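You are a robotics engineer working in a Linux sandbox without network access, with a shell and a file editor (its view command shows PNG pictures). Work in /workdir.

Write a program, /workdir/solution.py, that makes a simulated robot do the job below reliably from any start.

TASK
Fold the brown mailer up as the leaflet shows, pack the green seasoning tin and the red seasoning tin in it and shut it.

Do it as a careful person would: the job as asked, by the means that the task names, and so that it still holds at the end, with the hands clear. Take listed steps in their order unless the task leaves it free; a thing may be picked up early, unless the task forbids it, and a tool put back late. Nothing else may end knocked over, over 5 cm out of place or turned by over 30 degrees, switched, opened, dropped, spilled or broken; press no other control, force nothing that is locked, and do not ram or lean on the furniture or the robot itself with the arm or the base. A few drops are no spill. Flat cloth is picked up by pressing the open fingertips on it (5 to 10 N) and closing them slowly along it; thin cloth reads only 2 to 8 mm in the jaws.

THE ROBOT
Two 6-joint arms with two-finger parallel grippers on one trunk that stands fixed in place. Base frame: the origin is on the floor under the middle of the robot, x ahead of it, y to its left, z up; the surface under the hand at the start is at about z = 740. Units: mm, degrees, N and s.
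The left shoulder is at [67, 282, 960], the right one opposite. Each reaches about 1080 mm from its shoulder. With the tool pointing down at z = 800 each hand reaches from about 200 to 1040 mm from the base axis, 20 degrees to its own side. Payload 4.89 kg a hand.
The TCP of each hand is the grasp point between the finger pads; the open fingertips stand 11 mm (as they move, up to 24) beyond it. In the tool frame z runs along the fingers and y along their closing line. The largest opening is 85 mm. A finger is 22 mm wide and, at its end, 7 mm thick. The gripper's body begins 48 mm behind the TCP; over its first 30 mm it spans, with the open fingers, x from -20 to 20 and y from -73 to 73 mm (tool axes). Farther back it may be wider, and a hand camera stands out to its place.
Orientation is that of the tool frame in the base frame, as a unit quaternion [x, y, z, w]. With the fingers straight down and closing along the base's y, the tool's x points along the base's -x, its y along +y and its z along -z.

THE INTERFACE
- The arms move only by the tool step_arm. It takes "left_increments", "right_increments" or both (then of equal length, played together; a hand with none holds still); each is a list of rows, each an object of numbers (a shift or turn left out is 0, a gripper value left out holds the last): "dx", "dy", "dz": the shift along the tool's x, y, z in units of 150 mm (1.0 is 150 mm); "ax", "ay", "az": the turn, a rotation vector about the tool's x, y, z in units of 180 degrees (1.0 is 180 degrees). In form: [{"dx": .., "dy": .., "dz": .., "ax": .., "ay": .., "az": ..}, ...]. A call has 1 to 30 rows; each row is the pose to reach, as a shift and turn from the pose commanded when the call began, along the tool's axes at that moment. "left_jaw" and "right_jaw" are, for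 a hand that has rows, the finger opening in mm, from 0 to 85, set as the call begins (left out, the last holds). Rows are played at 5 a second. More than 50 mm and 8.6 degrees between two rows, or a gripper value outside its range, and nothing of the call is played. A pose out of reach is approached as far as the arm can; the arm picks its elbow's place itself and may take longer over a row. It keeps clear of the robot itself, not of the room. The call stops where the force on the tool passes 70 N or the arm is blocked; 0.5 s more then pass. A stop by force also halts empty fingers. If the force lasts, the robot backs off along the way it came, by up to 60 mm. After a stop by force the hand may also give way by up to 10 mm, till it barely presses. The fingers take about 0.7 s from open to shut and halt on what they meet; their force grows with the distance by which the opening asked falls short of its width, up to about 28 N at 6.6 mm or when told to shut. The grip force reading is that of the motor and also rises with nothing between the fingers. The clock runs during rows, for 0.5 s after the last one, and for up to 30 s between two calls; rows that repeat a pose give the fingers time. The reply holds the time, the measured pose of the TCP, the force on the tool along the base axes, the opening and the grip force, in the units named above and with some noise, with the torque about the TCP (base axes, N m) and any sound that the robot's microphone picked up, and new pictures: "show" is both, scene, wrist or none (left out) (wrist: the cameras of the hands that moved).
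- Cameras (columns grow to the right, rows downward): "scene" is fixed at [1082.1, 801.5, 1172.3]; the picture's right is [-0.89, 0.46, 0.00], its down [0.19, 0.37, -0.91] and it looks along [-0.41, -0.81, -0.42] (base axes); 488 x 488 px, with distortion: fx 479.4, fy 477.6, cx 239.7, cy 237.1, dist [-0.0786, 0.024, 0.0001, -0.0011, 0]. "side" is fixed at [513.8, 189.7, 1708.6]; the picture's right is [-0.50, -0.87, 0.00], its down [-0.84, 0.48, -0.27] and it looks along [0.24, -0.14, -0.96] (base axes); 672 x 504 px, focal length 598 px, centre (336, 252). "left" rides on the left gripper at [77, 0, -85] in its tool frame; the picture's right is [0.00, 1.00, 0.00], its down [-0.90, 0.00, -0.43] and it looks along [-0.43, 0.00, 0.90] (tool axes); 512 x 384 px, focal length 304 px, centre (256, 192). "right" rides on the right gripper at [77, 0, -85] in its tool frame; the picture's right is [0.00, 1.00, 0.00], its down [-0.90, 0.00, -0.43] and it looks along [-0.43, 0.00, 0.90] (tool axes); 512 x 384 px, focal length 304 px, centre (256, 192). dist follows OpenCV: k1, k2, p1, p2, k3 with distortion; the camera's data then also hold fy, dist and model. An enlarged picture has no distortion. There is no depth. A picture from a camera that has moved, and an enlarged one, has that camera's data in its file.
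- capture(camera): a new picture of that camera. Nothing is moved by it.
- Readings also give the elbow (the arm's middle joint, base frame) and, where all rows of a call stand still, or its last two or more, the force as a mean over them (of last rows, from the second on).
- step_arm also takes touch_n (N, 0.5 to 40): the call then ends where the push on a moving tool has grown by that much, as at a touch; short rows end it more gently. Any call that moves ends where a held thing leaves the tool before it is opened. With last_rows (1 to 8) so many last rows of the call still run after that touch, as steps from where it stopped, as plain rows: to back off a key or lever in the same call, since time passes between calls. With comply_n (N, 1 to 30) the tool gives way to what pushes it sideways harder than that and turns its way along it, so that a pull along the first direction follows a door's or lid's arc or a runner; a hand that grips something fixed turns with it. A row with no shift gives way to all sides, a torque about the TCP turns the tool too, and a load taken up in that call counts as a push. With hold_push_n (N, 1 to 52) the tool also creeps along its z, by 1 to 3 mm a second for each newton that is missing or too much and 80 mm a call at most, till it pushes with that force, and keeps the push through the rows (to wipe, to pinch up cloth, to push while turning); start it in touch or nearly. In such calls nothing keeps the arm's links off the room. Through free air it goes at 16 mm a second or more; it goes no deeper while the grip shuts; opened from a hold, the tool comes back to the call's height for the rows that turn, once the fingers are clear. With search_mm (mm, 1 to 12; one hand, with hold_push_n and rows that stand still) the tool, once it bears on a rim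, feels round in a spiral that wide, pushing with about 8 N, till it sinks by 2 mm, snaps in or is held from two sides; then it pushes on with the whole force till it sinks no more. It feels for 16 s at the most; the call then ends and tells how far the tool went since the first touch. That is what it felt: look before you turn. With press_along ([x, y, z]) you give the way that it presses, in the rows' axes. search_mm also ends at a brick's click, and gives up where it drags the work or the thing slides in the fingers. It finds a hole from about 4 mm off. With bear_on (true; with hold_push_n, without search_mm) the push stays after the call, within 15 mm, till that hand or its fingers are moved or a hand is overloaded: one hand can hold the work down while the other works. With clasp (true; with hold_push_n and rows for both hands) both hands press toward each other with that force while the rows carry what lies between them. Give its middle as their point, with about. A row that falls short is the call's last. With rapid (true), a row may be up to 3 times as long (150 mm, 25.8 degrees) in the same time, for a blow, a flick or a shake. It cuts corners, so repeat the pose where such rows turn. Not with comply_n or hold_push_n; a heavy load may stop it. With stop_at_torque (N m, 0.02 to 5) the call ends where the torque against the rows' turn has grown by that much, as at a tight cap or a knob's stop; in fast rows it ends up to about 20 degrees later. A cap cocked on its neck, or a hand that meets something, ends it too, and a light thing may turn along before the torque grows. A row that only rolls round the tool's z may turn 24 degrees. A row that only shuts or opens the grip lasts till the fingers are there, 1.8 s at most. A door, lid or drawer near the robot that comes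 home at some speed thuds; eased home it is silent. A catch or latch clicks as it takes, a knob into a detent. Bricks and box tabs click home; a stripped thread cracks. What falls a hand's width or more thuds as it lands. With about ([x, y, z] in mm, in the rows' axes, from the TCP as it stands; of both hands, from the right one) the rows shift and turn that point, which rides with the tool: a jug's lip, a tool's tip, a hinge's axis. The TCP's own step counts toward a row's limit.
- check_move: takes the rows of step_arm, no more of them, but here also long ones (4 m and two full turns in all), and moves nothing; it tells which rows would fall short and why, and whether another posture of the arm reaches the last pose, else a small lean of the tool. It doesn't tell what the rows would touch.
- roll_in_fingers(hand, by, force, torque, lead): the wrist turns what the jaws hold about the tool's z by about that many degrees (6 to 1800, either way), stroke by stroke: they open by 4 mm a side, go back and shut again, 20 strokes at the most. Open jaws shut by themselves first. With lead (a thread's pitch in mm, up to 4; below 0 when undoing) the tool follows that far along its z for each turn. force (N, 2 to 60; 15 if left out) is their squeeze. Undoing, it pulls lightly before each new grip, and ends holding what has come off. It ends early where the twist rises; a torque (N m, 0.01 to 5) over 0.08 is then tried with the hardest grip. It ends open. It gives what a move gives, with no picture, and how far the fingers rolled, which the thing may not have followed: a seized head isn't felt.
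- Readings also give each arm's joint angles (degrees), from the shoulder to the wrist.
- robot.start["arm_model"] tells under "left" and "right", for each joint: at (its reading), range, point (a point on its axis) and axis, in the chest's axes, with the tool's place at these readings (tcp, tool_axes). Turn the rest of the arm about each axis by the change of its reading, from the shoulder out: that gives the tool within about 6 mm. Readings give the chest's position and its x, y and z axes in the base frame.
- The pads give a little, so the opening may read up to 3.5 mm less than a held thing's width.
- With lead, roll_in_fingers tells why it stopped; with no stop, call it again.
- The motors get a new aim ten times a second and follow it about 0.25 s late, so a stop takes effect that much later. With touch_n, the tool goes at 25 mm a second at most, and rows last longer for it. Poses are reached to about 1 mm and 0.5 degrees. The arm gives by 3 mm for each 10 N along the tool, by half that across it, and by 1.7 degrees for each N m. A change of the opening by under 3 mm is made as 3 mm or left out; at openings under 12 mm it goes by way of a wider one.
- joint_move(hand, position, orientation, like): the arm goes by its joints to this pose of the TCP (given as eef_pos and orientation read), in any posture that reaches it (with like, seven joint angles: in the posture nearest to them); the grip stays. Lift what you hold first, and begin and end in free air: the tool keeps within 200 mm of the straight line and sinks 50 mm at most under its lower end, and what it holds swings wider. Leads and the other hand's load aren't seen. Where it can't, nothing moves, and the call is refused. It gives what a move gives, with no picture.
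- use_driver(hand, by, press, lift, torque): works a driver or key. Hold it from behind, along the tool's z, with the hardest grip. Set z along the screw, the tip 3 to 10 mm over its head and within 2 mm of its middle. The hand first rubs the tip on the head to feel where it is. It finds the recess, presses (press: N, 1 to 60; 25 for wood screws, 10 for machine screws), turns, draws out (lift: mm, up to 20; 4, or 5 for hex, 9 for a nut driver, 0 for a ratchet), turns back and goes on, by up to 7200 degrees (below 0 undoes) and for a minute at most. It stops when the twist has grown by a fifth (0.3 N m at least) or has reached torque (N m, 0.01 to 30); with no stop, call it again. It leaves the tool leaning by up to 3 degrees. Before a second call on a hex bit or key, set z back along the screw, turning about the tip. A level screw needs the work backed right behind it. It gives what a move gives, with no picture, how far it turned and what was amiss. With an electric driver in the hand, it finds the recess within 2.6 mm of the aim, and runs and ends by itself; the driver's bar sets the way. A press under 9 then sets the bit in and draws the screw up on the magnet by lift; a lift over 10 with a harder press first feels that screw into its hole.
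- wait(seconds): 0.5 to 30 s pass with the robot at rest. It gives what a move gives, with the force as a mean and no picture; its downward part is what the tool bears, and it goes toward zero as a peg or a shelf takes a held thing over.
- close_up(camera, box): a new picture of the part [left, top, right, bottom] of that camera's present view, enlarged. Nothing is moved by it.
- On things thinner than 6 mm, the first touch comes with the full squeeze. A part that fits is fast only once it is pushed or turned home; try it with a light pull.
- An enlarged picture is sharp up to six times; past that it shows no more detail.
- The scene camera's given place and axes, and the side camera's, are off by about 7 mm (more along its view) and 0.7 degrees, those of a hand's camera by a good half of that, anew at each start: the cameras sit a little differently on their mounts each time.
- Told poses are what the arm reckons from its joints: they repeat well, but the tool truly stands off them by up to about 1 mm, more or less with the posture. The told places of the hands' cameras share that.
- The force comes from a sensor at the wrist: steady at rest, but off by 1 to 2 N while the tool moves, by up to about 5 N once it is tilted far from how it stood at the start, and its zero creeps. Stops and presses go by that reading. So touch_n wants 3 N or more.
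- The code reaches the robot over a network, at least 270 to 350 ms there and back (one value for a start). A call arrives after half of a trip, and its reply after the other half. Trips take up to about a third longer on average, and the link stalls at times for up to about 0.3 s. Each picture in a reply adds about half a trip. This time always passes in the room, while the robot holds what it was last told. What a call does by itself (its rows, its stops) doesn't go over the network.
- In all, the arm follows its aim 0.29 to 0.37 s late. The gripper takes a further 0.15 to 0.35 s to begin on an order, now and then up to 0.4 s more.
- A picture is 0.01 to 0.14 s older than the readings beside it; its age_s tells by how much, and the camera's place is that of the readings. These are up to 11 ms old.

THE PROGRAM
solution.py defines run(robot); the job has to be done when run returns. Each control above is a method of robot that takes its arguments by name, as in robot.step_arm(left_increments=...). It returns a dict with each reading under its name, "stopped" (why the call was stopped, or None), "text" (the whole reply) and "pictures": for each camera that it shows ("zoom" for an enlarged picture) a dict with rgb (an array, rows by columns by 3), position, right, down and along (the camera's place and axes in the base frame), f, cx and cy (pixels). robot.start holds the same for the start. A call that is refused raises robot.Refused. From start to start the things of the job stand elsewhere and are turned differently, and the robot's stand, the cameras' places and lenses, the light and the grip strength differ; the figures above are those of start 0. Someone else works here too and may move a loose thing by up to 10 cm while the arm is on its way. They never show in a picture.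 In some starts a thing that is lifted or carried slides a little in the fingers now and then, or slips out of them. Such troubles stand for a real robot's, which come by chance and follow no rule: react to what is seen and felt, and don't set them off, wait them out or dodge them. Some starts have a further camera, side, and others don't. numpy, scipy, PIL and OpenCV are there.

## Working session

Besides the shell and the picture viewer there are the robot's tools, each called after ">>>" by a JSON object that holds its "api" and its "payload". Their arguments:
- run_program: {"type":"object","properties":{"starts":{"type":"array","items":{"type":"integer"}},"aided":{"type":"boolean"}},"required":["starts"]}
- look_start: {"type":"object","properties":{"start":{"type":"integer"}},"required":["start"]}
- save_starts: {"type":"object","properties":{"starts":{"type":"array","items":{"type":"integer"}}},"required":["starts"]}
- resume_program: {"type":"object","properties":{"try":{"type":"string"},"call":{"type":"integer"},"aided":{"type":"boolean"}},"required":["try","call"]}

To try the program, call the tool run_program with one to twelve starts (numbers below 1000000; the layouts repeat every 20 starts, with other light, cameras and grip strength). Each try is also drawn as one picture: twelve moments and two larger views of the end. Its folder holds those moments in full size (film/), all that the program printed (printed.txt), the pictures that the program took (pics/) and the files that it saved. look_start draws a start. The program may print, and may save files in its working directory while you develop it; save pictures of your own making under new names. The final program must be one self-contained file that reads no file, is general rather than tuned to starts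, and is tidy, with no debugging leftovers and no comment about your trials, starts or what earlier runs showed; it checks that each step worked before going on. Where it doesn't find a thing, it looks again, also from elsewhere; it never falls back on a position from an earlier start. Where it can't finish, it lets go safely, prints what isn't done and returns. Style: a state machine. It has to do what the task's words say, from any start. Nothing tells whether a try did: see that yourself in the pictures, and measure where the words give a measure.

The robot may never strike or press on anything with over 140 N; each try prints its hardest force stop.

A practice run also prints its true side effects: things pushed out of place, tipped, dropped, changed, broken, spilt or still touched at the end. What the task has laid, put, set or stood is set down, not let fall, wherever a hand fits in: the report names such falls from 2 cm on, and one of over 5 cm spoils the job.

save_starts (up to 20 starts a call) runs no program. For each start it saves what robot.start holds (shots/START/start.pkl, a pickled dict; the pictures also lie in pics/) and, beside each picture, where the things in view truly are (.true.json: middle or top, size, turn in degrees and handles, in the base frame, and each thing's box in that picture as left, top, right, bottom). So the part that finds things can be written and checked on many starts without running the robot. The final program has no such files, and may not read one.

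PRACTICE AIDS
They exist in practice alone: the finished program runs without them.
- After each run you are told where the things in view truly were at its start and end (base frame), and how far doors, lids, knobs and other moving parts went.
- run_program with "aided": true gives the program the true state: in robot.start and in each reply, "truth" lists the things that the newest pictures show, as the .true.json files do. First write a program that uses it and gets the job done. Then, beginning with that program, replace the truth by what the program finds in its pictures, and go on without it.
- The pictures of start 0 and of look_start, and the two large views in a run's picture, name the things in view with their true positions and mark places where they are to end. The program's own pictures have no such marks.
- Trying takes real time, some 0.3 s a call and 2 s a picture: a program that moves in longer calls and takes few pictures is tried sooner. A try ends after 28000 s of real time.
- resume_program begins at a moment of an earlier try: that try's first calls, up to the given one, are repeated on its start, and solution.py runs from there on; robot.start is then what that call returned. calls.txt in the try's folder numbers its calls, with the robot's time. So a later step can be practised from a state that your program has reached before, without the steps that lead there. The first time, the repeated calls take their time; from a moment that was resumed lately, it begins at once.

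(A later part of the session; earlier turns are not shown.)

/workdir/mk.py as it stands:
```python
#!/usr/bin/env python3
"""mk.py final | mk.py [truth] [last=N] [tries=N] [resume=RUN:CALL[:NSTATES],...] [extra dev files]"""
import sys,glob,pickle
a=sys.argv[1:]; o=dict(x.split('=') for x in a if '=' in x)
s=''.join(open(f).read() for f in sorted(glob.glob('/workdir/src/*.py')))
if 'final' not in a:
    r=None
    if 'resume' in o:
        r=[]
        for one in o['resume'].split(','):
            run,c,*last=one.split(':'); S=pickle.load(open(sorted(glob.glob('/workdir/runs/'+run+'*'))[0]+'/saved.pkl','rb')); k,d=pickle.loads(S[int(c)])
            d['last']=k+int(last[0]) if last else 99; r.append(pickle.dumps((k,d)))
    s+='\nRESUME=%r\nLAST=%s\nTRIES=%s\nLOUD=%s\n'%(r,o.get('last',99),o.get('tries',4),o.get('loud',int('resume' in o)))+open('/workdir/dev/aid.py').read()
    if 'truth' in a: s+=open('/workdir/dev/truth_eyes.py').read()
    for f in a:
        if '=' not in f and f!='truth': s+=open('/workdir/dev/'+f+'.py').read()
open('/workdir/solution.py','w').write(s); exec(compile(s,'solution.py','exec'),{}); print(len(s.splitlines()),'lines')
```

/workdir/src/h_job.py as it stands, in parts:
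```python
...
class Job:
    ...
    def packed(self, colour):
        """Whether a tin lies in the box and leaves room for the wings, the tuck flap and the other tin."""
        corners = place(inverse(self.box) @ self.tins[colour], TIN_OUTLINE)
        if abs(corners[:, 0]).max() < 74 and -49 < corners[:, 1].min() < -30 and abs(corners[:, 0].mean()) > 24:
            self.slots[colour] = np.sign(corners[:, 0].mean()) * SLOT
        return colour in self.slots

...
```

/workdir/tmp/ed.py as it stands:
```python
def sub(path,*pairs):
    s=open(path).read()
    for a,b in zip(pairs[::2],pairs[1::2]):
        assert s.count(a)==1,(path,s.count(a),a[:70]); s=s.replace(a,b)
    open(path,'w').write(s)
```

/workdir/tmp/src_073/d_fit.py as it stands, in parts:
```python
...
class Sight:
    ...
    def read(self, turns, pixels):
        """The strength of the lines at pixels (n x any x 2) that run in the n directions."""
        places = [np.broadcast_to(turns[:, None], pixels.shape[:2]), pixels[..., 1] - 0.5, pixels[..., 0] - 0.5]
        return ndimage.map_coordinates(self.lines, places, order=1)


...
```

```bash
cd /workdir && python3 - <<'EOF'
exec(open('tmp/ed.py').read())
sub('src/h_job.py','-49 < corners','-50 < corners')
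EOF
./mk.py && time OMP_NUM_THREADS=1 timeout 560 python3 tmp/smoke.py 2>&1 | tail -30
```

```text
2341 lines
plain [1.5 1.8 1.8 2.3]
calls 485 []
    140 mailer2 q1.50  prior off 21 fr=79(14) i+=0()
    428 held_tin q2.31 [-0.1  8.  -3.9  0.1 -0.1 -0.1]
  park [ 825.  125. -120.] (400,250,-45)r-54 l-49 l-22 l-54 (575,150,-60)l-32 l-34 (575,150,-90)r+42 (575,300,-90)r+37 r+37 l-32 l-52 (400,150,-90)l+44 l-28
  #7 29s 430,621,-56 
  #16 29s 430 0
real	0m41.616s
user	0m38.010s
sys	0m3.140s
```

>>> {"api": "run_program", "payload": {"starts": [25,30,31,32,34,38,21,22,23,26,28,29], "aided": true}}

```text
start 25: the program did not end by itself; ended at 43 s after 19 calls; force stops 0; side effects: none; picture: runs/076_start25/film.png
truly, at the start (base frame, mm): brown mailer middle [825.0, 225.0, 741.0], turned -168.0 degrees; seasoning tin middle [507.0, 31.0, 756.0], turned -170.0 degrees; brown mailer inside top [825.0, 221.0, 743.0], turned -168.0 degrees; seasoning tin middle [524.0, -68.0, 756.0], turned -170.0 degrees; prep board middle [515.0, -18.0, 743.0], turned -170.0 degrees; brown mailer right front ear middle [695.0, 283.0, 741.0], turned to -0.0 degrees (shut 90.0, open 0.0); brown mailer right inner wall middle [635.0, 183.0, 741.0], turned to 0.0 degrees (shut 90.0, open 0.0); brown mailer right wall top middle [668.0, 191.0, 741.0], turned to 0.0 degrees (shut 90.0, open 0.0); brown mailer right outer wall middle [702.0, 198.0, 741.0], turned to -0.0 degrees (shut 90.0, open 0.0); brown mailer right lid wing middle [758.0, 37.0, 741.0], turned to 0.0 degrees (shut 90.0, open 0.0); brown mailer front wall middle [806.0, 308.0, 741.0], turned to 0.0 degrees (shut 90.0, open 0.0); brown mailer right back ear middle [732.0, 118.0, 741.0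], turned to 0.0 degrees (shut 90.0, open 0.0); brown mailer tuck flap middle [878.0, -19.0, 741.0], turned to -0.0 degrees (shut 90.0, open 0.0)
truly, at the end (base frame, mm): brown mailer middle [825.0, 225.0, 741.0], turned -168.0 degrees; seasoning tin middle [507.0, 31.0, 756.0], turned -170.0 degrees; brown mailer inside top [825.0, 221.0, 743.0], turned -168.0 degrees; seasoning tin middle [524.0, -68.0, 756.0], turned -170.0 degrees; prep board middle [515.0, -18.0, 743.0], turned -170.0 degrees; brown mailer right inner wall middle [635.0, 183.0, 741.0], turned to 0.0 degrees (shut 90.0, open 0.0); brown mailer right lid wing middle [758.0, 37.0, 741.0], turned to 0.0 degrees (shut 90.0, open 0.0); brown mailer right wall top middle [668.0, 191.0, 741.0], turned to 0.0 degrees (shut 90.0, open 0.0); brown mailer right back ear middle [732.0, 118.0, 741.0], turned to 0.0 degrees (shut 90.0, open 0.0); brown mailer right outer wall middle [702.0, 198.0, 741.0], turned to -0.0 degrees (shut 90.0, open 0.0); brown mailer right front ear middle [695.0, 283.0, 741.0], turned to -0.0 degrees (shut 90.0, open 0.0)
truly, parts that move: brown mailer right front ear turns from 90 (shut) to 0 (open) degrees: -0 at the start, -0 to -0 on the way, -0 at the end; brown mailer right inner wall turns from 90 (shut) to 0 (open) degrees: 0 at the start, 0 to 0 on the way, 0 at the end; brown mailer right wall top turns from 90 (shut) to 0 (open) degrees: 0 at the start, 0 to 0 on the way, 0 at the end; brown mailer right outer wall turns from 90 (shut) to 0 (open) degrees: -0 at the start, -0 to -0 on the way, -0 at the end; brown mailer right lid wing turns from 90 (shut) to 0 (open) degrees: 0 at the start, 0 to 0 on the way, 0 at the end; brown mailer front wall turns from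 90 (shut) to 0 (open) degrees: 0 at the start, 0 to 0 on the way, 0 at the end; brown mailer right back ear turns from 90 (shut) to 0 (open) degrees: 0 at the start, 0 to 0 on the way, 0 at the end; brown mailer tuck flap turns from 90 (shut) to 0 (open) degrees: -0 at the start, -0 to -0 on the way, -0 at the end

start 30: the program ran to its end; ended at 1298 s after 415 calls; force stops 0; side effects: tin board was pushed out of place; picture: runs/076_start30/film.png
truly, at the start (base frame, mm): brown mailer middle [775.0, 242.0, 741.0], turned -56.0 degrees; seasoning tin middle [594.0, -17.0, 756.0], turned -24.0 degrees; brown mailer inside top [779.0, 245.0, 743.0], turned -56.0 degrees; seasoning tin middle [634.0, 74.0, 756.0], turned -24.0 degrees; brown mailer left inner wall middle [666.0, 403.0, 741.0], turned to -0.0 degrees (shut 90.0, open 0.0); brown mailer left front ear middle [642.0, 289.0, 741.0], turned to -0.0 degrees (shut 90.0, open 0.0); brown mailer left wall top middle [685.0, 374.0, 741.0], turned to -0.0 degrees (shut 90.0, open 0.0); brown mailer left outer wall middle [705.0, 346.0, 741.0], turned to -0.0 degrees (shut 90.0, open 0.0); prep board middle [614.0, 28.0, 743.0], turned -24.0 degrees; brown mailer left back ear middle [781.0, 384.0, 741.0], turned to 0.0 degrees (shut 90.0, open 0.0); brown mailer front wall middle [705.0, 194.0, 741.0], turned to 0.0 degrees (shut 90.0, open 0.0); brown mailer right front ear middle [770.0, 101.0, 741.0], turned to -0.0 degrees (shut 90.0, open 0.0); brown mailer left lid wing middle [856.0, 425.0, 741.0], turned to 0.0 degrees (shut 90.0, open 0.0); brown mailer back wall middle [846.0, 291.0, 741.0], turned to -0.0 degrees (shut 90.0, open 0.0); mailer leaflet middle [931.0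, -53.0, 873.0], turned -152.0 degrees
truly, at the end (base frame, mm): brown mailer middle [522.0, -47.0, 741.0], turned -89.0 degrees; seasoning tin middle [753.0, -471.0, 756.0], turned -23.0 degrees; brown mailer inside top [526.0, -47.0, 743.0], turned -89.0 degrees; seasoning tin middle [793.0, -379.0, 756.0], turned -23.0 degrees
truly, parts that move: brown mailer left inner wall turns from 90 (shut) to 0 (open) degrees: -0 at the start, -0 to -0 on the way, -0 at the end; brown mailer left front ear turns from 90 (shut) to 0 (open) degrees: -0 at the start, -34.3 to 0.1 on the way, -16.5 at the end; brown mailer left wall top turns from 90 (shut) to 0 (open) degrees: -0 at the start, -0 to -0 on the way, 0 at the end; brown mailer left outer wall turns from 90 (shut) to 0 (open) degrees: -0 at the start, -0 to 0.8 on the way, 0.5 at the end; brown mailer left back ear turns from 90 (shut) to 0 (open) degrees: 0 at the start, -27.8 to 0.1 on the way, -12.9 at the end; brown mailer front wall turns from 90 (shut) to 0 (open) degrees: 0 at the start, 0 to 150 on the way, 89.6 at the end; brown mailer right front ear turns from 90 (shut) to 0 (open) degrees: -0 at the start, -34.3 to 154.1 on the way, 89.5 at the end; brown mailer left lid wing turns from 90 (shut) to 0 (open) degrees: 0 at the start, 0 to 0.1 on the way, 0 at the end
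trouble (roll the first side over): the side wall is not locked
trouble (roll the first side over): the side wall is not locked
trouble (roll the first side over): the side wall is not locked
trouble (roll the first side over): the side wall is not locked
trouble (put the board back): there is no free way for the board
NOT DONE: roll the first side over; fold the second back ear in; fold the second front ear in; crease the second side; roll the second side over; fold one wing in; fold the other wing in; fold the tuck flap; pack the green tin; pack the red tin; shut the lid; put the board back

start 31: the program did not end by itself; ended at 49 s after 20 calls; force stops 0; side effects: none; picture: runs/076_start31/film.png
truly, at the start (base frame, mm): brown mailer middle [760.0, 51.0, 741.0], turned -156.0 degrees; seasoning tin middle [537.0, -138.0, 756.0], turned -166.0 degrees; brown mailer inside top [762.0, 47.0, 743.0], turned -156.0 degrees; seasoning tin middle [562.0, -235.0, 756.0], turned -166.0 degrees; brown mailer right front ear middle [622.0, 83.0, 741.0], turned to -0.0 degrees (shut 90.0, open 0.0); brown mailer right wall top middle [613.0, -13.0, 741.0], turned to 0.0 degrees (shut 90.0, open 0.0); brown mailer right inner wall middle [582.0, -27.0, 741.0], turned to 0.0 degrees (shut 90.0, open 0.0); brown mailer right outer wall middle [645.0, 1.0, 741.0], turned to -0.0 degrees (shut 90.0, open 0.0); brown mailer right lid wing middle [731.0, -147.0, 741.0], turned to 0.0 degrees (shut 90.0, open 0.0); prep board middle [550.0, -187.0, 743.0], turned -166.0 degrees; brown mailer front wall middle [726.0, 129.0, 741.0], turned to 0.0 degrees (shut 90.0, open 0.0); brown mailer tuck flap middle [860.0, -178.0, 741.0], turned to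 -0.0 degrees (shut 90.0, open 0.0); brown mailer right back ear middle [689.0, -72.0, 741.0], turned to 0.0 degrees (shut 90.0, open 0.0); brown mailer lid middle [828.0, -105.0, 741.0], turned to -0.0 degrees (shut 90.0, open 0.0); brown mailer left front ear middle [831.0, 173.0, 741.0], turned to -0.0 degrees (shut 90.0, open 0.0); brown mailer back wall middle [794.0, -28.0, 741.0], turned to -0.0 degrees (shut 90.0, open 0.0)
truly, at the end (base frame, mm): brown mailer middle [760.0, 51.0, 741.0], turned -156.0 degrees; seasoning tin middle [537.0, -138.0, 756.0], turned -166.0 degrees; brown mailer inside top [762.0, 47.0, 743.0], turned -156.0 degrees; seasoning tin middle [562.0, -235.0, 756.0], turned -166.0 degrees; prep board middle [550.0, -187.0, 743.0], turned -166.0 degrees; brown mailer right back ear middle [689.0, -72.0, 741.0], turned to 0.0 degrees (shut 90.0, open 0.0); brown mailer right inner wall middle [582.0, -27.0, 741.0], turned to 0.0 degrees (shut 90.0, open 0.0); brown mailer right lid wing middle [731.0, -147.0, 741.0], turned to 0.0 degrees (shut 90.0, open 0.0); brown mailer right wall top middle [613.0, -13.0, 741.0], turned to 0.0 degrees (shut 90.0, open 0.0); brown mailer right outer wall middle [645.0, 1.0, 741.0], turned to -0.0 degrees (shut 90.0, open 0.0); brown mailer lid middle [828.0, -105.0, 741.0], turned to -0.0 degrees (shut 90.0, open 0.0); brown mailer back wall middle [794.0, -28.0, 741.0], turned to -0.0 degrees (shut 90.0, open 0.0); brown mailer right front ear middle [622.0, 83.0, 741.0], turned to -0.0 degrees (shut 90.0, open 0.0); brown mailer tuck flap middle [860.0, -178.0, 741.0], turned to -0.0 degrees (shut 90.0, open 0.0); brown mailer front wall middle [726.0, 129.0, 741.0], turned to 0.0 degrees (shut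 90.0, open 0.0); brown mailer left lid wing middle [924.0, -63.0, 741.0], turned to 0.0 degrees (shut 90.0, open 0.0)
truly, parts that move: brown mailer right front ear turns from 90 (shut) to 0 (open) degrees: -0 at the start, -0 to -0 on the way, -0 at the end; brown mailer right wall top turns from 90 (shut) to 0 (open) degrees: 0 at the start, 0 to 0 on the way, 0 at the end; brown mailer right inner wall turns from 90 (shut) to 0 (open) degrees: 0 at the start, 0 to 0 on the way, 0 at the end; brown mailer right outer wall turns from 90 (shut) to 0 (open) degrees: -0 at the start, -0 to -0 on the way, -0 at the end; brown mailer right lid wing turns from 90 (shut) to 0 (open) degrees: 0 at the start, 0 to 0 on the way, 0 at the end; brown mailer front wall turns from 90 (shut) to 0 (open) degrees: 0 at the start, 0 to 0 on the way, 0 at the end; brown mailer tuck flap turns from 90 (shut) to 0 (open) degrees: -0 at the start, -0 to -0 on the way, -0 at the end; brown mailer right back ear turns from 90 (shut) to 0 (open) degrees: 0 at the start, 0 to 0 on the way, 0 at the end

start 32: the program ran to its end; ended at 1181 s after 366 calls; force stops 0; side effects: tin board was pushed out of place; picture: runs/076_start32/film.png
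truly, at the start (base frame, mm): brown mailer middle [435.0, 636.0, 741.0], turned -81.0 degrees; seasoning tin middle [473.0, 200.0, 756.0], turned -55.0 degrees; brown mailer inside top [439.0, 637.0, 743.0], turned -81.0 degrees; seasoning tin middle [555.0, 256.0, 756.0], turned -55.0 degrees; brown mailer back wall middle [519.0, 650.0, 741.0], turned to -0.0 degrees (shut 90.0, open 0.0); brown mailer right back ear middle [536.0, 538.0, 741.0], turned to 0.0 degrees (shut 90.0, open 0.0); brown mailer lid middle [602.0, 664.0, 741.0], turned to -0.0 degrees (shut 90.0, open 0.0); brown mailer right outer wall middle [455.0, 513.0, 741.0], turned to -0.0 degrees (shut 90.0, open 0.0); brown mailer right lid wing middle [619.0, 560.0, 741.0], turned to 0.0 degrees (shut 90.0, open 0.0); prep board middle [514.0, 228.0, 743.0], turned -56.0 degrees; brown mailer right wall top middle [461.0, 478.0, 741.0], turned to 0.0 degrees (shut 90.0, open 0.0); brown mailer left back ear middle [499.0, 762.0, 741.0], turned to 0.0 degrees (shut 90.0, open 0.0); brown mailer front wall middle [351.0, 622.0, 741.0], turned to 0.0 degrees (shut 90.0, open 0.0); brown mailer left lid wing middle [585.0, 768.0, 741.0], turned to 0.0 degrees (shut 90.0, open 0.0); brown mailer right front ear middle [370.0, 510.0, 741.0], turned to -0.0 degrees (shut 90.0, open 0.0); brown mailer left outer wall middle [414.0, 759.0, 741.0], turned to -0.0 degrees (shut 90.0, open 0.0)
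truly, at the end (base frame, mm): brown mailer middle [451.0, 200.0, 741.0], turned -80.0 degrees; seasoning tin middle [834.0, 52.0, 756.0], turned -55.0 degrees; brown mailer inside top [455.0, 200.0, 743.0], turned -80.0 degrees; seasoning tin middle [917.0, 109.0, 756.0], turned -55.0 degrees; brown mailer left lid wing middle [486.0, 313.0, 857.0], turned to 0.0 degrees (shut 90.0, open 0.0); brown mailer tuck flap middle [497.0, 208.0, 936.0], turned to 19.0 degrees (shut 90.0, open 0.0); brown mailer left inner wall middle [417.0, 391.0, 742.0], turned to -0.0 degrees (shut 90.0, open 0.0); brown mailer left front ear middle [370.0, 300.0, 772.0], turned to -18.4 degrees (shut 90.0, open 0.0); brown mailer left wall top middle [423.0, 357.0, 742.0], turned to -0.0 degrees (shut 90.0, open 0.0); brown mailer left back ear middle [491.0, 321.0, 772.0], turned to -16.4 degrees (shut 90.0, open 0.0)
truly, parts that move: brown mailer back wall turns from 90 (shut) to 0 (open) degrees: -0 at the start, -0 to 149.6 on the way, 89.4 at the end; brown mailer right back ear turns from 90 (shut) to 0 (open) degrees: 0 at the start, -34 to 151.2 on the way, 89.5 at the end; brown mailer lid turns from 90 (shut) to 0 (open) degrees: -0 at the start, -0.1 to 9.1 on the way, -0.1 at the end; brown mailer right outer wall turns from 90 (shut) to 0 (open) degrees: -0 at the start, -1.2 to 90.4 on the way, 89.6 at the end; brown mailer right lid wing turns from 90 (shut) to 0 (open) degrees: 0 at the start, 0 to 0.3 on the way, 0.3 at the end; brown mailer right wall top turns from 90 (shut) to 0 (open) degrees: 0 at the start, 0 to 99.3 on the way, 93.1 at the end; brown mailer left back ear turns from 90 (shut) to 0 (open) degrees: 0 at the start, -34 to 0.1 on the way, -16.4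 at the end; brown mailer front wall turns from 90 (shut) to 0 (open) degrees: 0 at the start, 0 to 150.7 on the way, 89.7 at the end
trouble (roll the first side over): the side wall is not locked
trouble (roll the first side over): the side wall is not locked
trouble (roll the first side over): the side wall is not locked
trouble (roll the first side over): the side wall is not locked
trouble (put the board back): there is no free way for the board
NOT DONE: roll the first side over; fold the second back ear in; fold the second front ear in; crease the second side; roll the second side over; fold one wing in; fold the other wing in; fold the tuck flap; pack the green tin; pack the red tin; shut the lid; put the board back

start 34: the program did not end by itself; ended at 48 s after 20 calls; force stops 0; side effects: none; picture: runs/076_start34/film.png
truly, at the start (base frame, mm): brown mailer middle [800.0, 112.0, 741.0], turned -136.0 degrees; seasoning tin middle [664.0, -176.0, 756.0], turned -173.0 degrees; brown mailer inside top [803.0, 109.0, 743.0], turned -136.0 degrees; seasoning tin middle [677.0, -275.0, 756.0], turned -173.0 degrees; brown mailer front wall middle [741.0, 173.0, 741.0], turned to 0.0 degrees (shut 90.0, open 0.0); brown mailer right front ear middle [660.0, 94.0, 741.0], turned to -0.0 degrees (shut 90.0, open 0.0); brown mailer left front ear middle [824.0, 251.0, 741.0], turned to -0.0 degrees (shut 90.0, open 0.0); prep board middle [670.0, -225.0, 743.0], turned -173.0 degrees; brown mailer right outer wall middle [710.0, 26.0, 741.0], turned to -0.0 degrees (shut 90.0, open 0.0); brown mailer left outer wall middle [891.0, 198.0, 741.0], turned to -0.0 degrees (shut 90.0, open 0.0); brown mailer right wall top middle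 [685.0, 1.0, 741.0], turned to 0.0 degrees (shut 90.0, open 0.0); brown mailer left wall top middle [916.0, 222.0, 741.0], turned to 0.0 degrees (shut 90.0, open 0.0); brown mailer back wall middle [859.0, 50.0, 741.0], turned to -0.0 degrees (shut 90.0, open 0.0); brown mailer right inner wall middle [660.0, -22.0, 741.0], turned to 0.0 degrees (shut 90.0, open 0.0); brown mailer left inner wall middle [940.0, 246.0, 741.0], turned to 0.0 degrees (shut 90.0, open 0.0); brown mailer right back ear middle [776.0, -28.0, 741.0], turned to 0.0 degrees (shut 90.0, open 0.0)
truly, at the end (base frame, mm): brown mailer middle [800.0, 112.0, 741.0], turned -136.0 degrees; seasoning tin middle [664.0, -176.0, 756.0], turned -173.0 degrees; brown mailer inside top [803.0, 109.0, 743.0], turned -136.0 degrees; seasoning tin middle [677.0, -275.0, 756.0], turned -173.0 degrees; prep board middle [670.0, -225.0, 743.0], turned -173.0 degrees; brown mailer right lid wing middle [841.0, -83.0, 741.0], turned to 0.0 degrees (shut 90.0, open 0.0); brown mailer right inner wall middle [660.0, -22.0, 741.0], turned to 0.0 degrees (shut 90.0, open 0.0); brown mailer right back ear middle [776.0, -28.0, 741.0], turned to 0.0 degrees (shut 90.0, open 0.0); brown mailer right wall top middle [685.0, 1.0, 741.0], turned to 0.0 degrees (shut 90.0, open 0.0); brown mailer right outer wall middle [710.0, 26.0, 741.0], turned to -0.0 degrees (shut 90.0, open 0.0); brown mailer lid middle [917.0, -11.0, 741.0], turned to -0.0 degrees (shut 90.0, open 0.0); brown mailer tuck flap middle [973.0, -69.0, 741.0], turned to -0.0 degrees (shut 90.0, open 0.0); brown mailer back wall middle [859.0, 50.0, 741.0], turned to -0.0 degrees (shut 90.0, open 0.0); brown mailer right front ear middle [660.0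, 94.0, 741.0], turned to -0.0 degrees (shut 90.0, open 0.0)
truly, parts that move: brown mailer front wall turns from 90 (shut) to 0 (open) degrees: 0 at the start, 0 to 0 on the way, 0 at the end; brown mailer right front ear turns from 90 (shut) to 0 (open) degrees: -0 at the start, -0 to -0 on the way, -0 at the end; brown mailer left front ear turns from 90 (shut) to 0 (open) degrees: -0 at the start, -0 to -0 on the way, -0 at the end; brown mailer right outer wall turns from 90 (shut) to 0 (open) degrees: -0 at the start, -0 to -0 on the way, -0 at the end; brown mailer left outer wall turns from 90 (shut) to 0 (open) degrees: -0 at the start, -0 to -0 on the way, -0 at the end; brown mailer right wall top turns from 90 (shut) to 0 (open) degrees: 0 at the start, 0 to 0 on the way, 0 at the end; brown mailer left wall top turns from 90 (shut) to 0 (open) degrees: 0 at the start, 0 to 0 on the way, 0 at the end; brown mailer back wall turns from 90 (shut) to 0 (open) degrees: -0 at the start, -0 to -0 on the way, -0 at the end

start 38: the program ran to its end; ended at 1273 s after 400 calls; force stops 0; side effects: none; picture: runs/076_start38/film.png
truly, at the start (base frame, mm): brown mailer middle [801.0, 184.0, 741.0], turned -161.0 degrees; seasoning tin middle [550.0, -139.0, 756.0], turned -103.0 degrees; brown mailer inside top [802.0, 180.0, 743.0], turned -161.0 degrees; seasoning tin middle [647.0, -162.0, 756.0], turned -103.0 degrees; brown mailer right front ear middle [666.0, 227.0, 741.0], turned to -0.0 degrees (shut 90.0, open 0.0); prep board middle [598.0, -150.0, 743.0], turned -103.0 degrees; brown mailer front wall middle [773.0, 265.0, 741.0], turned to 0.0 degrees (shut 90.0, open 0.0); brown mailer right outer wall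 middle [682.0, 144.0, 741.0], turned to -0.0 degrees (shut 90.0, open 0.0); brown mailer right wall top middle [649.0, 132.0, 741.0], turned to 0.0 degrees (shut 90.0, open 0.0); brown mailer right inner wall middle [617.0, 121.0, 741.0], turned to 0.0 degrees (shut 90.0, open 0.0); brown mailer left front ear middle [881.0, 300.0, 741.0], turned to -0.0 degrees (shut 90.0, open 0.0); brown mailer right back ear middle [720.0, 68.0, 741.0], turned to 0.0 degrees (shut 90.0, open 0.0); brown mailer back wall middle [828.0, 103.0, 741.0], turned to -0.0 degrees (shut 90.0, open 0.0); brown mailer left outer wall middle [919.0, 224.0, 741.0], turned to -0.0 degrees (shut 90.0, open 0.0); brown mailer right lid wing middle [756.0, -10.0, 741.0], turned to 0.0 degrees (shut 90.0, open 0.0)
truly, at the end (base frame, mm): brown mailer middle [669.0, 21.0, 742.0], turned -122.0 degrees; seasoning tin middle [549.0, -134.0, 756.0], turned -104.0 degrees; brown mailer inside top [673.0, 19.0, 743.0], turned -122.0 degrees; seasoning tin middle [646.0, -159.0, 756.0], turned -104.0 degrees
truly, parts that move: brown mailer right front ear turns from 90 (shut) to 0 (open) degrees: -0 at the start, -31.8 to 150.7 on the way, 89.5 at the end; brown mailer front wall turns from 90 (shut) to 0 (open) degrees: 0 at the start, 0 to 149.4 on the way, 89.3 at the end; brown mailer right outer wall turns from 90 (shut) to 0 (open) degrees: -0 at the start, -0.1 to 90.4 on the way, 89.6 at the end; brown mailer right wall top turns from 90 (shut) to 0 (open) degrees: 0 at the start, 0 to 98.3 on the way, 94.8 at the end; brown mailer right inner wall turns from 90 (shut) to 0 (open) degrees: 0 at the start, 0 to 106.1 on the way, 84.6 at the end; brown mailer left front ear turns from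 90 (shut) to 0 (open) degrees: -0 at the start, -31.8 to 0.1 on the way, -15 at the end; brown mailer right back ear turns from 90 (shut) to 0 (open) degrees: 0 at the start, -28.9 to 150.4 on the way, 89.5 at the end; brown mailer back wall turns from 90 (shut) to 0 (open) degrees: -0 at the start, -0 to 148.5 on the way, 88.2 at the end
trouble (roll the first side over): the side wall is not locked
trouble (roll the first side over): the side wall is not locked
trouble (roll the first side over): the side wall is not locked
trouble (roll the first side over): the side wall is not locked
NOT DONE: roll the first side over; fold the second back ear in; fold the second front ear in; crease the second side; roll the second side over; fold one wing in; fold the other wing in; fold the tuck flap; pack the green tin; pack the red tin; shut the lid

start 21: the program ran to its end; ended at 1371 s after 432 calls; force stops 9, the hardest at 94 N; side effects: tin board was pushed out of place; picture: runs/076_start21/film.png
truly, at the start (base frame, mm): brown mailer middle [430.0, 621.0, 741.0], turned -57.0 degrees; seasoning tin middle [484.0, 333.0, 756.0], turned -120.0 degrees; brown mailer inside top [433.0, 623.0, 743.0], turned -57.0 degrees; seasoning tin middle [571.0, 284.0, 756.0], turned -120.0 degrees; brown mailer front wall middle [358.0, 574.0, 741.0], turned to 0.0 degrees (shut 90.0, open 0.0); brown mailer right front ear middle [422.0, 480.0, 741.0], turned to -0.0 degrees (shut 90.0, open 0.0); brown mailer right outer wall middle [498.0, 516.0, 741.0], turned to -0.0 degrees (shut 90.0, open 0.0); brown mailer right wall top middle [517.0, 487.0, 741.0], turned to 0.0 degrees (shut 90.0, open 0.0); brown mailer left front ear middle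 [297.0, 670.0, 741.0], turned to -0.0 degrees (shut 90.0, open 0.0); brown mailer right inner wall middle [536.0, 458.0, 741.0], turned to 0.0 degrees (shut 90.0, open 0.0); brown mailer right back ear middle [562.0, 572.0, 741.0], turned to 0.0 degrees (shut 90.0, open 0.0); brown mailer back wall middle [502.0, 668.0, 741.0], turned to -0.0 degrees (shut 90.0, open 0.0); prep board middle [527.0, 309.0, 743.0], turned -120.0 degrees; brown mailer left outer wall middle [361.0, 726.0, 741.0], turned to -0.0 degrees (shut 90.0, open 0.0); brown mailer left wall top middle [342.0, 755.0, 741.0], turned to 0.0 degrees (shut 90.0, open 0.0); brown mailer left back ear middle [438.0, 762.0, 741.0], turned to 0.0 degrees (shut 90.0, open 0.0)
truly, at the end (base frame, mm): brown mailer middle [568.0, 302.0, 742.0], turned -90.0 degrees; seasoning tin middle [779.0, 148.0, 756.0], turned -120.0 degrees; brown mailer inside top [572.0, 302.0, 743.0], turned -90.0 degrees; seasoning tin middle [866.0, 97.0, 756.0], turned -120.0 degrees; brown mailer tuck flap middle [608.0, 302.0, 935.0], turned to 19.0 degrees (shut 90.0, open 0.0); brown mailer left lid wing middle [621.0, 407.0, 857.0], turned to 0.4 degrees (shut 90.0, open 0.0); brown mailer left wall top middle [569.0, 392.0, 804.0], turned to 93.2 degrees (shut 90.0, open 0.0); brown mailer left front ear middle [539.0, 392.0, 772.0], turned to 89.5 degrees (shut 90.0, open 0.0); brown mailer left outer wall middle [569.0, 396.0, 773.0], turned to 89.6 degrees (shut 90.0, open 0.0)
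truly, parts that move: brown mailer front wall turns from 90 (shut) to 0 (open) degrees: 0 at the start, 0 to 151.2 on the way, 90.2 at the end; brown mailer right front ear turns from 90 (shut) to 0 (open) degrees: -0 at the start, -39.3 to 162.5 on the way, 95.4 at the end; brown mailer right outer wall turns from 90 (shut) to 0 (open) degrees: -0 at the start, -0.1 to 0.8 on the way, -0 at the end; brown mailer right wall top turns from 90 (shut) to 0 (open) degrees: 0 at the start, 0 to 1.8 on the way, 0.2 at the end; brown mailer left front ear turns from 90 (shut) to 0 (open) degrees: -0 at the start, -39.3 to 149.3 on the way, 89.5 at the end; brown mailer right inner wall turns from 90 (shut) to 0 (open) degrees: 0 at the start, -0.2 to 0 on the way, -0.2 at the end; brown mailer right back ear turns from 90 (shut) to 0 (open) degrees: 0 at the start, -32.7 to 163.6 on the way, 97.2 at the end; brown mailer back wall turns from 90 (shut) to 0 (open) degrees: -0 at the start, -0 to 149.3 on the way, 90 at the end
  !! 399 stopped in row 29 (left hand): the force on the tool passed its limit 
trouble (crease the second side): the right hand was stopped: stopped in row 29 (left hand): the force on the tool passed its limit at 94 N (the readings are from after the stop); the commanded pose is now the measured one
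  !! 404 stopped in row 8 (left hand): the force on the tool passed its limit a
  !! 405 stopped in row 5 (left hand): the force on the tool passed its limit a
  !! 406 stopped in row 4 (left hand): the force on the tool passed its limit a
trouble (crease the second side): the left hand finds nothing to press on
  !! 412 stopped in row 7 (left hand): the force on the tool passed its limit a
  !! 413 stopped in row 6 (left hand): the force on the tool passed its limit a
  !! 414 stopped in row 8 (left hand): the force on the tool passed its limit a
trouble (crease the second side): the left hand finds nothing to press on
  !! 420 stopped in row 6 (left hand): the force on the tool passed its limit a
  !! 421 stopped in row 7 (left hand): the force on the tool passed its limit a
trouble (crease the second side): the left hand finds nothing to press on
trouble (put the board back): there is no free way for the board
NOT DONE: crease the second side; roll the second side over; fold one wing in; fold the other wing in; fold the tuck flap; pack the green tin; pack the red tin; shut the lid; put the board back

start 22: the program ran to its end; ended at 1474 s after 474 calls; force stops 0; side effects: none; picture: runs/076_start22/film.png
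truly, at the start (base frame, mm): brown mailer middle [793.0, 154.0, 741.0], turned -136.0 degrees; seasoning tin middle [683.0, -209.0, 756.0], turned 17.0 degrees; brown mailer inside top [796.0, 151.0, 743.0], turned -136.0 degrees; seasoning tin middle [654.0, -113.0, 756.0], turned 17.0 degrees; brown mailer front wall middle [734.0, 215.0, 741.0], turned to 0.0 degrees (shut 90.0, open 0.0); brown mailer right front ear middle [653.0, 136.0, 741.0], turned to -0.0 degrees (shut 90.0, open 0.0); prep board middle [669.0, -161.0, 743.0], turned 17.0 degrees; brown mailer left front ear middle [816.0, 294.0, 741.0], turned to -0.0 degrees (shut 90.0, open 0.0); brown mailer right outer wall middle [703.0, 67.0, 741.0], turned to -0.0 degrees (shut 90.0, open 0.0); brown mailer right wall top middle [678.0, 43.0, 741.0], turned to 0.0 degrees (shut 90.0, open 0.0); brown mailer left outer wall middle [883.0, 241.0, 741.0], turned to -0.0 degrees (shut 90.0, open 0.0); brown mailer right inner wall middle [653.0, 19.0, 741.0], turned to 0.0 degrees (shut 90.0, open 0.0); brown mailer left wall top middle [908.0, 265.0, 741.0], turned to 0.0 degrees (shut 90.0, open 0.0); brown mailer back wall middle [852.0, 92.0, 741.0], turned to -0.0 degrees (shut 90.0, open 0.0); brown mailer right back ear middle [769.0, 15.0, 741.0], turned to 0.0 degrees (shut 90.0, open 0.0); brown mailer left inner wall middle [933.0, 289.0, 741.0], turned to 0.0 degrees (shut 90.0, open 0.0)
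truly, at the end (base frame, mm): brown mailer middle [554.0, -74.0, 741.0], turned -105.0 degrees; seasoning tin middle [719.0, -232.0, 756.0], turned 24.0 degrees; brown mailer inside top [558.0, -75.0, 743.0], turned -105.0 degrees; seasoning tin middle [677.0, -142.0, 756.0], turned 23.0 degrees
truly, parts that move: brown mailer front wall turns from 90 (shut) to 0 (open) degrees: 0 at the start, 0 to 148.8 on the way, 89 at the end; brown mailer right front ear turns from 90 (shut) to 0 (open) degrees: -0 at the start, -28.9 to -0 on the way, -13.4 at the end; brown mailer left front ear turns from 90 (shut) to 0 (open) degrees: -0 at the start, -28.9 to 151.1 on the way, 89.5 at the end; brown mailer right outer wall turns from 90 (shut) to 0 (open) degrees: -0 at the start, -0 to 0.3 on the way, 0.2 at the end; brown mailer right wall top turns from 90 (shut) to 0 (open) degrees: 0 at the start, 0 to 0 on the way, -0 at the end; brown mailer left outer wall turns from 90 (shut) to 0 (open) degrees: -0 at the start, -0.1 to 90.4 on the way, 89.6 at the end; brown mailer right inner wall turns from 90 (shut) to 0 (open) degrees: 0 at the start, 0 to 0 on the way, -0 at the end; brown mailer left wall top turns from 90 (shut) to 0 (open) degrees: 0 at the start, 0 to 98.6 on the way, 94 at the end
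trouble (roll the first side over): the side wall is not locked
trouble (roll the first side over): the side wall is not locked
trouble (roll the first side over): the side wall is not locked
trouble (roll the first side over): the side wall is not locked
trouble (put the board back): the board does not get to its place
NOT DONE: roll the first side over; fold the second back ear in; fold the second front ear in; crease the second side; roll the second side over; fold one wing in; fold the other wing in; fold the tuck flap; pack the green tin; pack the red tin; shut the lid; put the board back

start 23: the program ran to its end; ended at 2678 s after 845 calls; force stops 0; side effects: tin board was pushed out of place; picture: runs/076_start23/film.png
truly, at the start (base frame, mm): brown mailer middle [361.0, 694.0, 741.0], turned -97.0 degrees; seasoning tin middle [381.0, 298.0, 756.0], turned 31.0 degrees; brown mailer inside top [365.0, 693.0, 743.0], turned -97.0 degrees; seasoning tin middle [330.0, 384.0, 756.0], turned 31.0 degrees; brown mailer right inner wall middle [337.0, 501.0, 741.0], turned to 0.0 degrees (shut 90.0, open 0.0); brown mailer right wall top middle [341.0, 535.0, 741.0], turned to 0.0 degrees (shut 90.0, open 0.0); brown mailer right outer wall middle [346.0, 570.0, 741.0], turned to -0.0 degrees (shut 90.0, open 0.0); brown mailer right back ear middle [430.0, 571.0, 741.0], turned to 0.0 degrees (shut 90.0, open 0.0); prep board middle [356.0, 341.0, 743.0], turned 31.0 degrees; brown mailer right front ear middle [263.0, 591.0, 741.0], turned to -0.0 degrees (shut 90.0, open 0.0); brown mailer right lid wing middle [516.0, 569.0, 741.0], turned to 0.0 degrees (shut 90.0, open 0.0); brown mailer back wall middle [446.0, 684.0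, 741.0], turned to -0.0 degrees (shut 90.0, open 0.0); brown mailer front wall middle [276.0, 704.0, 741.0], turned to 0.0 degrees (shut 90.0, open 0.0); brown mailer lid middle [529.0, 673.0, 741.0], turned to -0.0 degrees (shut 90.0, open 0.0); brown mailer tuck flap middle [608.0, 664.0, 741.0], turned to -0.0 degrees (shut 90.0, open 0.0); brown mailer left back ear middle [458.0, 797.0, 741.0], turned to 0.0 degrees (shut 90.0, open 0.0)
truly, at the end (base frame, mm): brown mailer middle [560.0, 202.0, 741.0], turned -80.0 degrees; seasoning tin middle [568.0, 163.0, 752.0], turned -170.0 degrees; brown mailer inside top [564.0, 203.0, 743.0], turned -80.0 degrees; seasoning tin middle [554.0, 237.0, 752.0], turned -170.0 degrees
truly, parts that move: brown mailer right inner wall turns from 90 (shut) to 0 (open) degrees: 0 at the start, 0 to 108.5 on the way, 85.8 at the end; brown mailer right wall top turns from 90 (shut) to 0 (open) degrees: 0 at the start, 0 to 99.2 on the way, 93.5 at the end; brown mailer right outer wall turns from 90 (shut) to 0 (open) degrees: -0 at the start, -0.1 to 90.4 on the way, 89.6 at the end; brown mailer right back ear turns from 90 (shut) to 0 (open) degrees: 0 at the start, -39.7 to 152.6 on the way, 89.5 at the end; brown mailer right front ear turns from 90 (shut) to 0 (open) degrees: -0 at the start, -39.7 to 152.1 on the way, 89.5 at the end; brown mailer right lid wing turns from 90 (shut) to 0 (open) degrees: 0 at the start, 0 to 167.7 on the way, 98.2 at the end; brown mailer back wall turns from 90 (shut) to 0 (open) degrees: -0 at the start, -0 to 151 on the way, 90.9 at the end; brown mailer front wall turns from 90 (shut) to 0 (open) degrees: 0 at the start, 0 to 151.3 on the way, 90.7 at the end
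trouble (shut the lid): the lid is not shut
trouble (shut the lid): the lid is not shut
trouble (shut the lid): the lid is not shut
trouble (shut the lid): the lid is not shut
trouble (put the board back): neither hand can move the thing on
NOT DONE: shut the lid; put the board back

start 26: the program ran to its end; ended at 1981 s after 625 calls; force stops 0; side effects: none; picture: runs/076_start26/film.png
truly, at the start (base frame, mm): brown mailer middle [388.0, 637.0, 741.0], turned -77.0 degrees; seasoning tin middle [518.0, 251.0, 756.0], turned 1.0 degrees; brown mailer inside top [392.0, 638.0, 743.0], turned -77.0 degrees; seasoning tin middle [516.0, 351.0, 756.0], turned 1.0 degrees; brown mailer left inner wall middle [344.0, 826.0, 741.0], turned to 0.0 degrees (shut 90.0, open 0.0); brown mailer left wall top middle [352.0, 792.0, 741.0], turned to 0.0 degrees (shut 90.0, open 0.0); brown mailer left front ear middle [281.0, 728.0, 741.0], turned to -0.0 degrees (shut 90.0, open 0.0); brown mailer left outer wall middle [360.0, 758.0, 741.0], turned to -0.0 degrees (shut 90.0, open 0.0); prep board middle [517.0, 301.0, 743.0], turned 1.0 degrees; brown mailer left back ear middle [444.0, 767.0, 741.0], turned to 0.0 degrees (shut 90.0, open 0.0); brown mailer front wall middle [305.0, 617.0, 741.0], turned to 0.0 degrees (shut 90.0, open 0.0); brown mailer left lid wing middle [530.0, 778.0, 741.0], turned to 0.0 degrees (shut 90.0, open 0.0)
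truly, at the end (base frame, mm): brown mailer middle [501.0, 114.0, 741.0], turned -6.0 degrees; seasoning tin middle [539.0, 114.0, 752.0], turned -95.0 degrees; brown mailer inside top [502.0, 118.0, 743.0], turned -6.0 degrees; seasoning tin middle [465.0, 121.0, 752.0], turned 84.0 degrees
truly, parts that move: brown mailer left inner wall turns from 90 (shut) to 0 (open) degrees: 0 at the start, 0 to 100.1 on the way, 85.7 at the end; brown mailer left wall top turns from 90 (shut) to 0 (open) degrees: 0 at the start, 0 to 98.2 on the way, 93.6 at the end; brown mailer left front ear turns from 90 (shut) to 0 (open) degrees: -0 at the start, -34.8 to 149.3 on the way, 89.5 at the end; brown mailer left outer wall turns from 90 (shut) to 0 (open) degrees: -0 at the start, -0 to 90.4 on the way, 89.6 at the end; brown mailer left back ear turns from 90 (shut) to 0 (open) degrees: 0 at the start, -27.8 to 152.4 on the way, 89.5 at the end; brown mailer front wall turns from 90 (shut) to 0 (open) degrees: 0 at the start, 0 to 150.1 on the way, 89.4 at the end; brown mailer left lid wing turns from 90 (shut) to 0 (open) degrees: 0 at the start, 0 to 168.6 on the way, 98.5 at the end; brown mailer back wall turns from 90 (shut) to 0 (open) degrees: -0 at the start, -0 to 148.2 on the way, 90.9 at the end

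start 28: the program ran to its end; ended at 1665 s after 534 calls; force stops 0; side effects: none; picture: runs/076_start28/film.png
truly, at the start (base frame, mm): brown mailer middle [781.0, 228.0, 741.0], turned -159.0 degrees; seasoning tin middle [590.0, -76.0, 756.0], turned -92.0 degrees; brown mailer inside top [782.0, 224.0, 743.0], turned -159.0 degrees; seasoning tin middle [690.0, -79.0, 756.0], turned -92.0 degrees; brown mailer front wall middle [751.0, 308.0, 741.0], turned to 0.0 degrees (shut 90.0, open 0.0); brown mailer right front ear middle [645.0, 267.0, 741.0], turned to -0.0 degrees (shut 90.0, open 0.0); prep board middle [640.0, -77.0, 743.0], turned -92.0 degrees; brown mailer left front ear middle [858.0, 347.0, 741.0], turned to -0.0 degrees (shut 90.0, open 0.0); brown mailer right outer wall middle [664.0, 184.0, 741.0], turned to -0.0 degrees (shut 90.0, open 0.0); brown mailer right wall top middle [631.0, 172.0, 741.0], turned to 0.0 degrees (shut 90.0, open 0.0); brown mailer left outer wall middle [898.0, 272.0, 741.0], turned to -0.0 degrees (shut 90.0, open 0.0); brown mailer right inner wall middle [599.0, 160.0, 741.0], turned to 0.0 degrees (shut 90.0, open 0.0); brown mailer left wall top middle [930.0, 284.0, 741.0], turned to 0.0 degrees (shut 90.0, open 0.0); brown mailer right lid wing middle [742.0, 32.0, 741.0], turned to 0.0 degrees (shut 90.0, open 0.0); brown mailer back wall middle [811.0, 148.0, 741.0], turned to -0.0 degrees (shut 90.0, open 0.0); brown mailer left inner wall middle [962.0, 297.0, 741.0], turned to 0.0 degrees (shut 90.0, open 0.0)
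truly, at the end (base frame, mm): brown mailer middle [661.0, 122.0, 741.0], turned -105.0 degrees; seasoning tin middle [654.0, 81.0, 752.0], turned -16.0 degrees; brown mailer inside top [665.0, 121.0, 743.0], turned -105.0 degrees; seasoning tin middle [674.0, 154.0, 752.0], turned -16.0 degrees
truly, parts that move: brown mailer front wall turns from 90 (shut) to 0 (open) degrees: 0 at the start, 0 to 149.3 on the way, 89.3 at the end; brown mailer right front ear turns from 90 (shut) to 0 (open) degrees: -0 at the start, -31.4 to 161.4 on the way, 90 at the end; brown mailer left front ear turns from 90 (shut) to 0 (open) degrees: -0 at the start, -31.4 to 151.4 on the way, 89.5 at the end; brown mailer right outer wall turns from 90 (shut) to 0 (open) degrees: -0 at the start, -0 to 90.6 on the way, 89.6 at the end; brown mailer right wall top turns from 90 (shut) to 0 (open) degrees: 0 at the start, 0 to 98.7 on the way, 93.6 at the end; brown mailer left outer wall turns from 90 (shut) to 0 (open) degrees: -0 at the start, -1.6 to 90.5 on the way, 89.6 at the end; brown mailer right inner wall turns from 90 (shut) to 0 (open) degrees: 0 at the start, 0 to 109.5 on the way, 85.7 at the end; brown mailer left wall top turns from 90 (shut) to 0 (open) degrees: 0 at the start, -0.2 to 94.9 on the way, 93.4 at the end

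start 29: the program ran to its end; ended at 2406 s after 764 calls; force stops 0; side effects: none; picture: runs/076_start29/film.png
truly, at the start (base frame, mm): brown mailer middle [380.0, 720.0, 741.0], turned -81.0 degrees; seasoning tin middle [390.0, 391.0, 756.0], turned 178.0 degrees; brown mailer inside top [384.0, 721.0, 743.0], turned -81.0 degrees; seasoning tin middle [387.0, 291.0, 756.0], turned 178.0 degrees; brown mailer left front ear middle [279.0, 819.0, 741.0], turned to -0.0 degrees (shut 90.0, open 0.0); brown mailer left inner wall middle [349.0, 912.0, 741.0], turned to 0.0 degrees (shut 90.0, open 0.0); brown mailer left wall top middle [354.0, 878.0, 741.0], turned to 0.0 degrees (shut 90.0, open 0.0); brown mailer left outer wall middle [360.0, 843.0, 741.0], turned to -0.0 degrees (shut 90.0, open 0.0); brown mailer front wall middle [296.0, 706.0, 741.0], turned to 0.0 degrees (shut 90.0, open 0.0); brown mailer left back ear middle [445.0, 846.0, 741.0], turned to 0.0 degrees (shut 90.0, open 0.0); prep board middle [388.0, 341.0, 743.0], turned 178.0 degrees; brown mailer back wall middle [465.0, 734.0, 741.0], turned to -0.0 degrees (shut 90.0, open 0.0); brown mailer left lid wing middle [531.0, 851.0, 741.0], turned to 0.0 degrees (shut 90.0, open 0.0); brown mailer right front ear middle [316.0, 594.0, 741.0], turned to -0.0 degrees (shut 90.0, open 0.0)
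truly, at the end (base frame, mm): brown mailer middle [583.0, 206.0, 741.0], turned -81.0 degrees; seasoning tin middle [591.0, 168.0, 752.0], turned -170.0 degrees; brown mailer inside top [587.0, 206.0, 743.0], turned -81.0 degrees; seasoning tin middle [579.0, 242.0, 752.0], turned -170.0 degrees; prep board middle [397.0, 340.0, 743.0], turned 178.0 degrees
truly, parts that move: brown mailer left front ear turns from 90 (shut) to 0 (open) degrees: -0 at the start, -39.8 to 161.6 on the way, 89.5 at the end; brown mailer left inner wall turns from 90 (shut) to 0 (open) degrees: 0 at the start, 0 to 104 on the way, 85.9 at the end; brown mailer left wall top turns from 90 (shut) to 0 (open) degrees: 0 at the start, 0 to 98.4 on the way, 93.4 at the end; brown mailer left outer wall turns from 90 (shut) to 0 (open) degrees: -0 at the start, -0.2 to 90.6 on the way, 89.6 at the end; brown mailer front wall turns from 90 (shut) to 0 (open) degrees: 0 at the start, 0 to 151.3 on the way, 90.7 at the end; brown mailer left back ear turns from 90 (shut) to 0 (open) degrees: 0 at the start, -31.7 to 164.9 on the way, 89.5 at the end; brown mailer back wall turns from 90 (shut) to 0 (open) degrees: -0 at the start, -0 to 149.1 on the way, 90.9 at the end; brown mailer left lid wing turns from 90 (shut) to 0 (open) degrees: 0 at the start, 0 to 165.3 on the way, 97.2 at the end
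trouble (shut the lid): the lid is not shut
trouble (shut the lid): the lid is not shut
trouble (shut the lid): the lid is not shut
trouble (shut the lid): the lid is not shut
NOT DONE: shut the lid
```

```bash
cd /workdir; for s in 25 31 34; do echo "== $s"; ls runs/076_start$s; cat runs/076_start$s/printed.txt | tail -20; tail -5 runs/076_start$s/calls.txt | cut -c1-200; cat runs/076_start$s/notes.txt 2>/dev/null| tail; done
```

```text
== 25
calls.txt
film
film.png
notes.txt
pics
printed.txt
solution.py
15 31.4 s step_arm
16 35.2 s step_arm
17 35.6 s capture
18 42.2 s step_arm
19 42.6 s capture
    17 mailer q1.52  ERR [-1.9 -6.   0.5]
== 31
calls.txt
film
film.png
notes.txt
pics
printed.txt
solution.py
16 36.0 s step_arm
17 36.4 s capture
18 43.8 s step_arm
19 48.3 s step_arm
20 48.8 s capture
    17 mailer q1.47  prior off 10 
== 34
calls.txt
film
film.png
notes.txt
pics
printed.txt
solution.py
16 34.9 s step_arm
17 35.3 s capture
18 42.2 s step_arm
19 47.0 s step_arm
20 47.4 s capture
    17 mailer q1.27  ERR [ 3.5 -7.1 -0.1]
```

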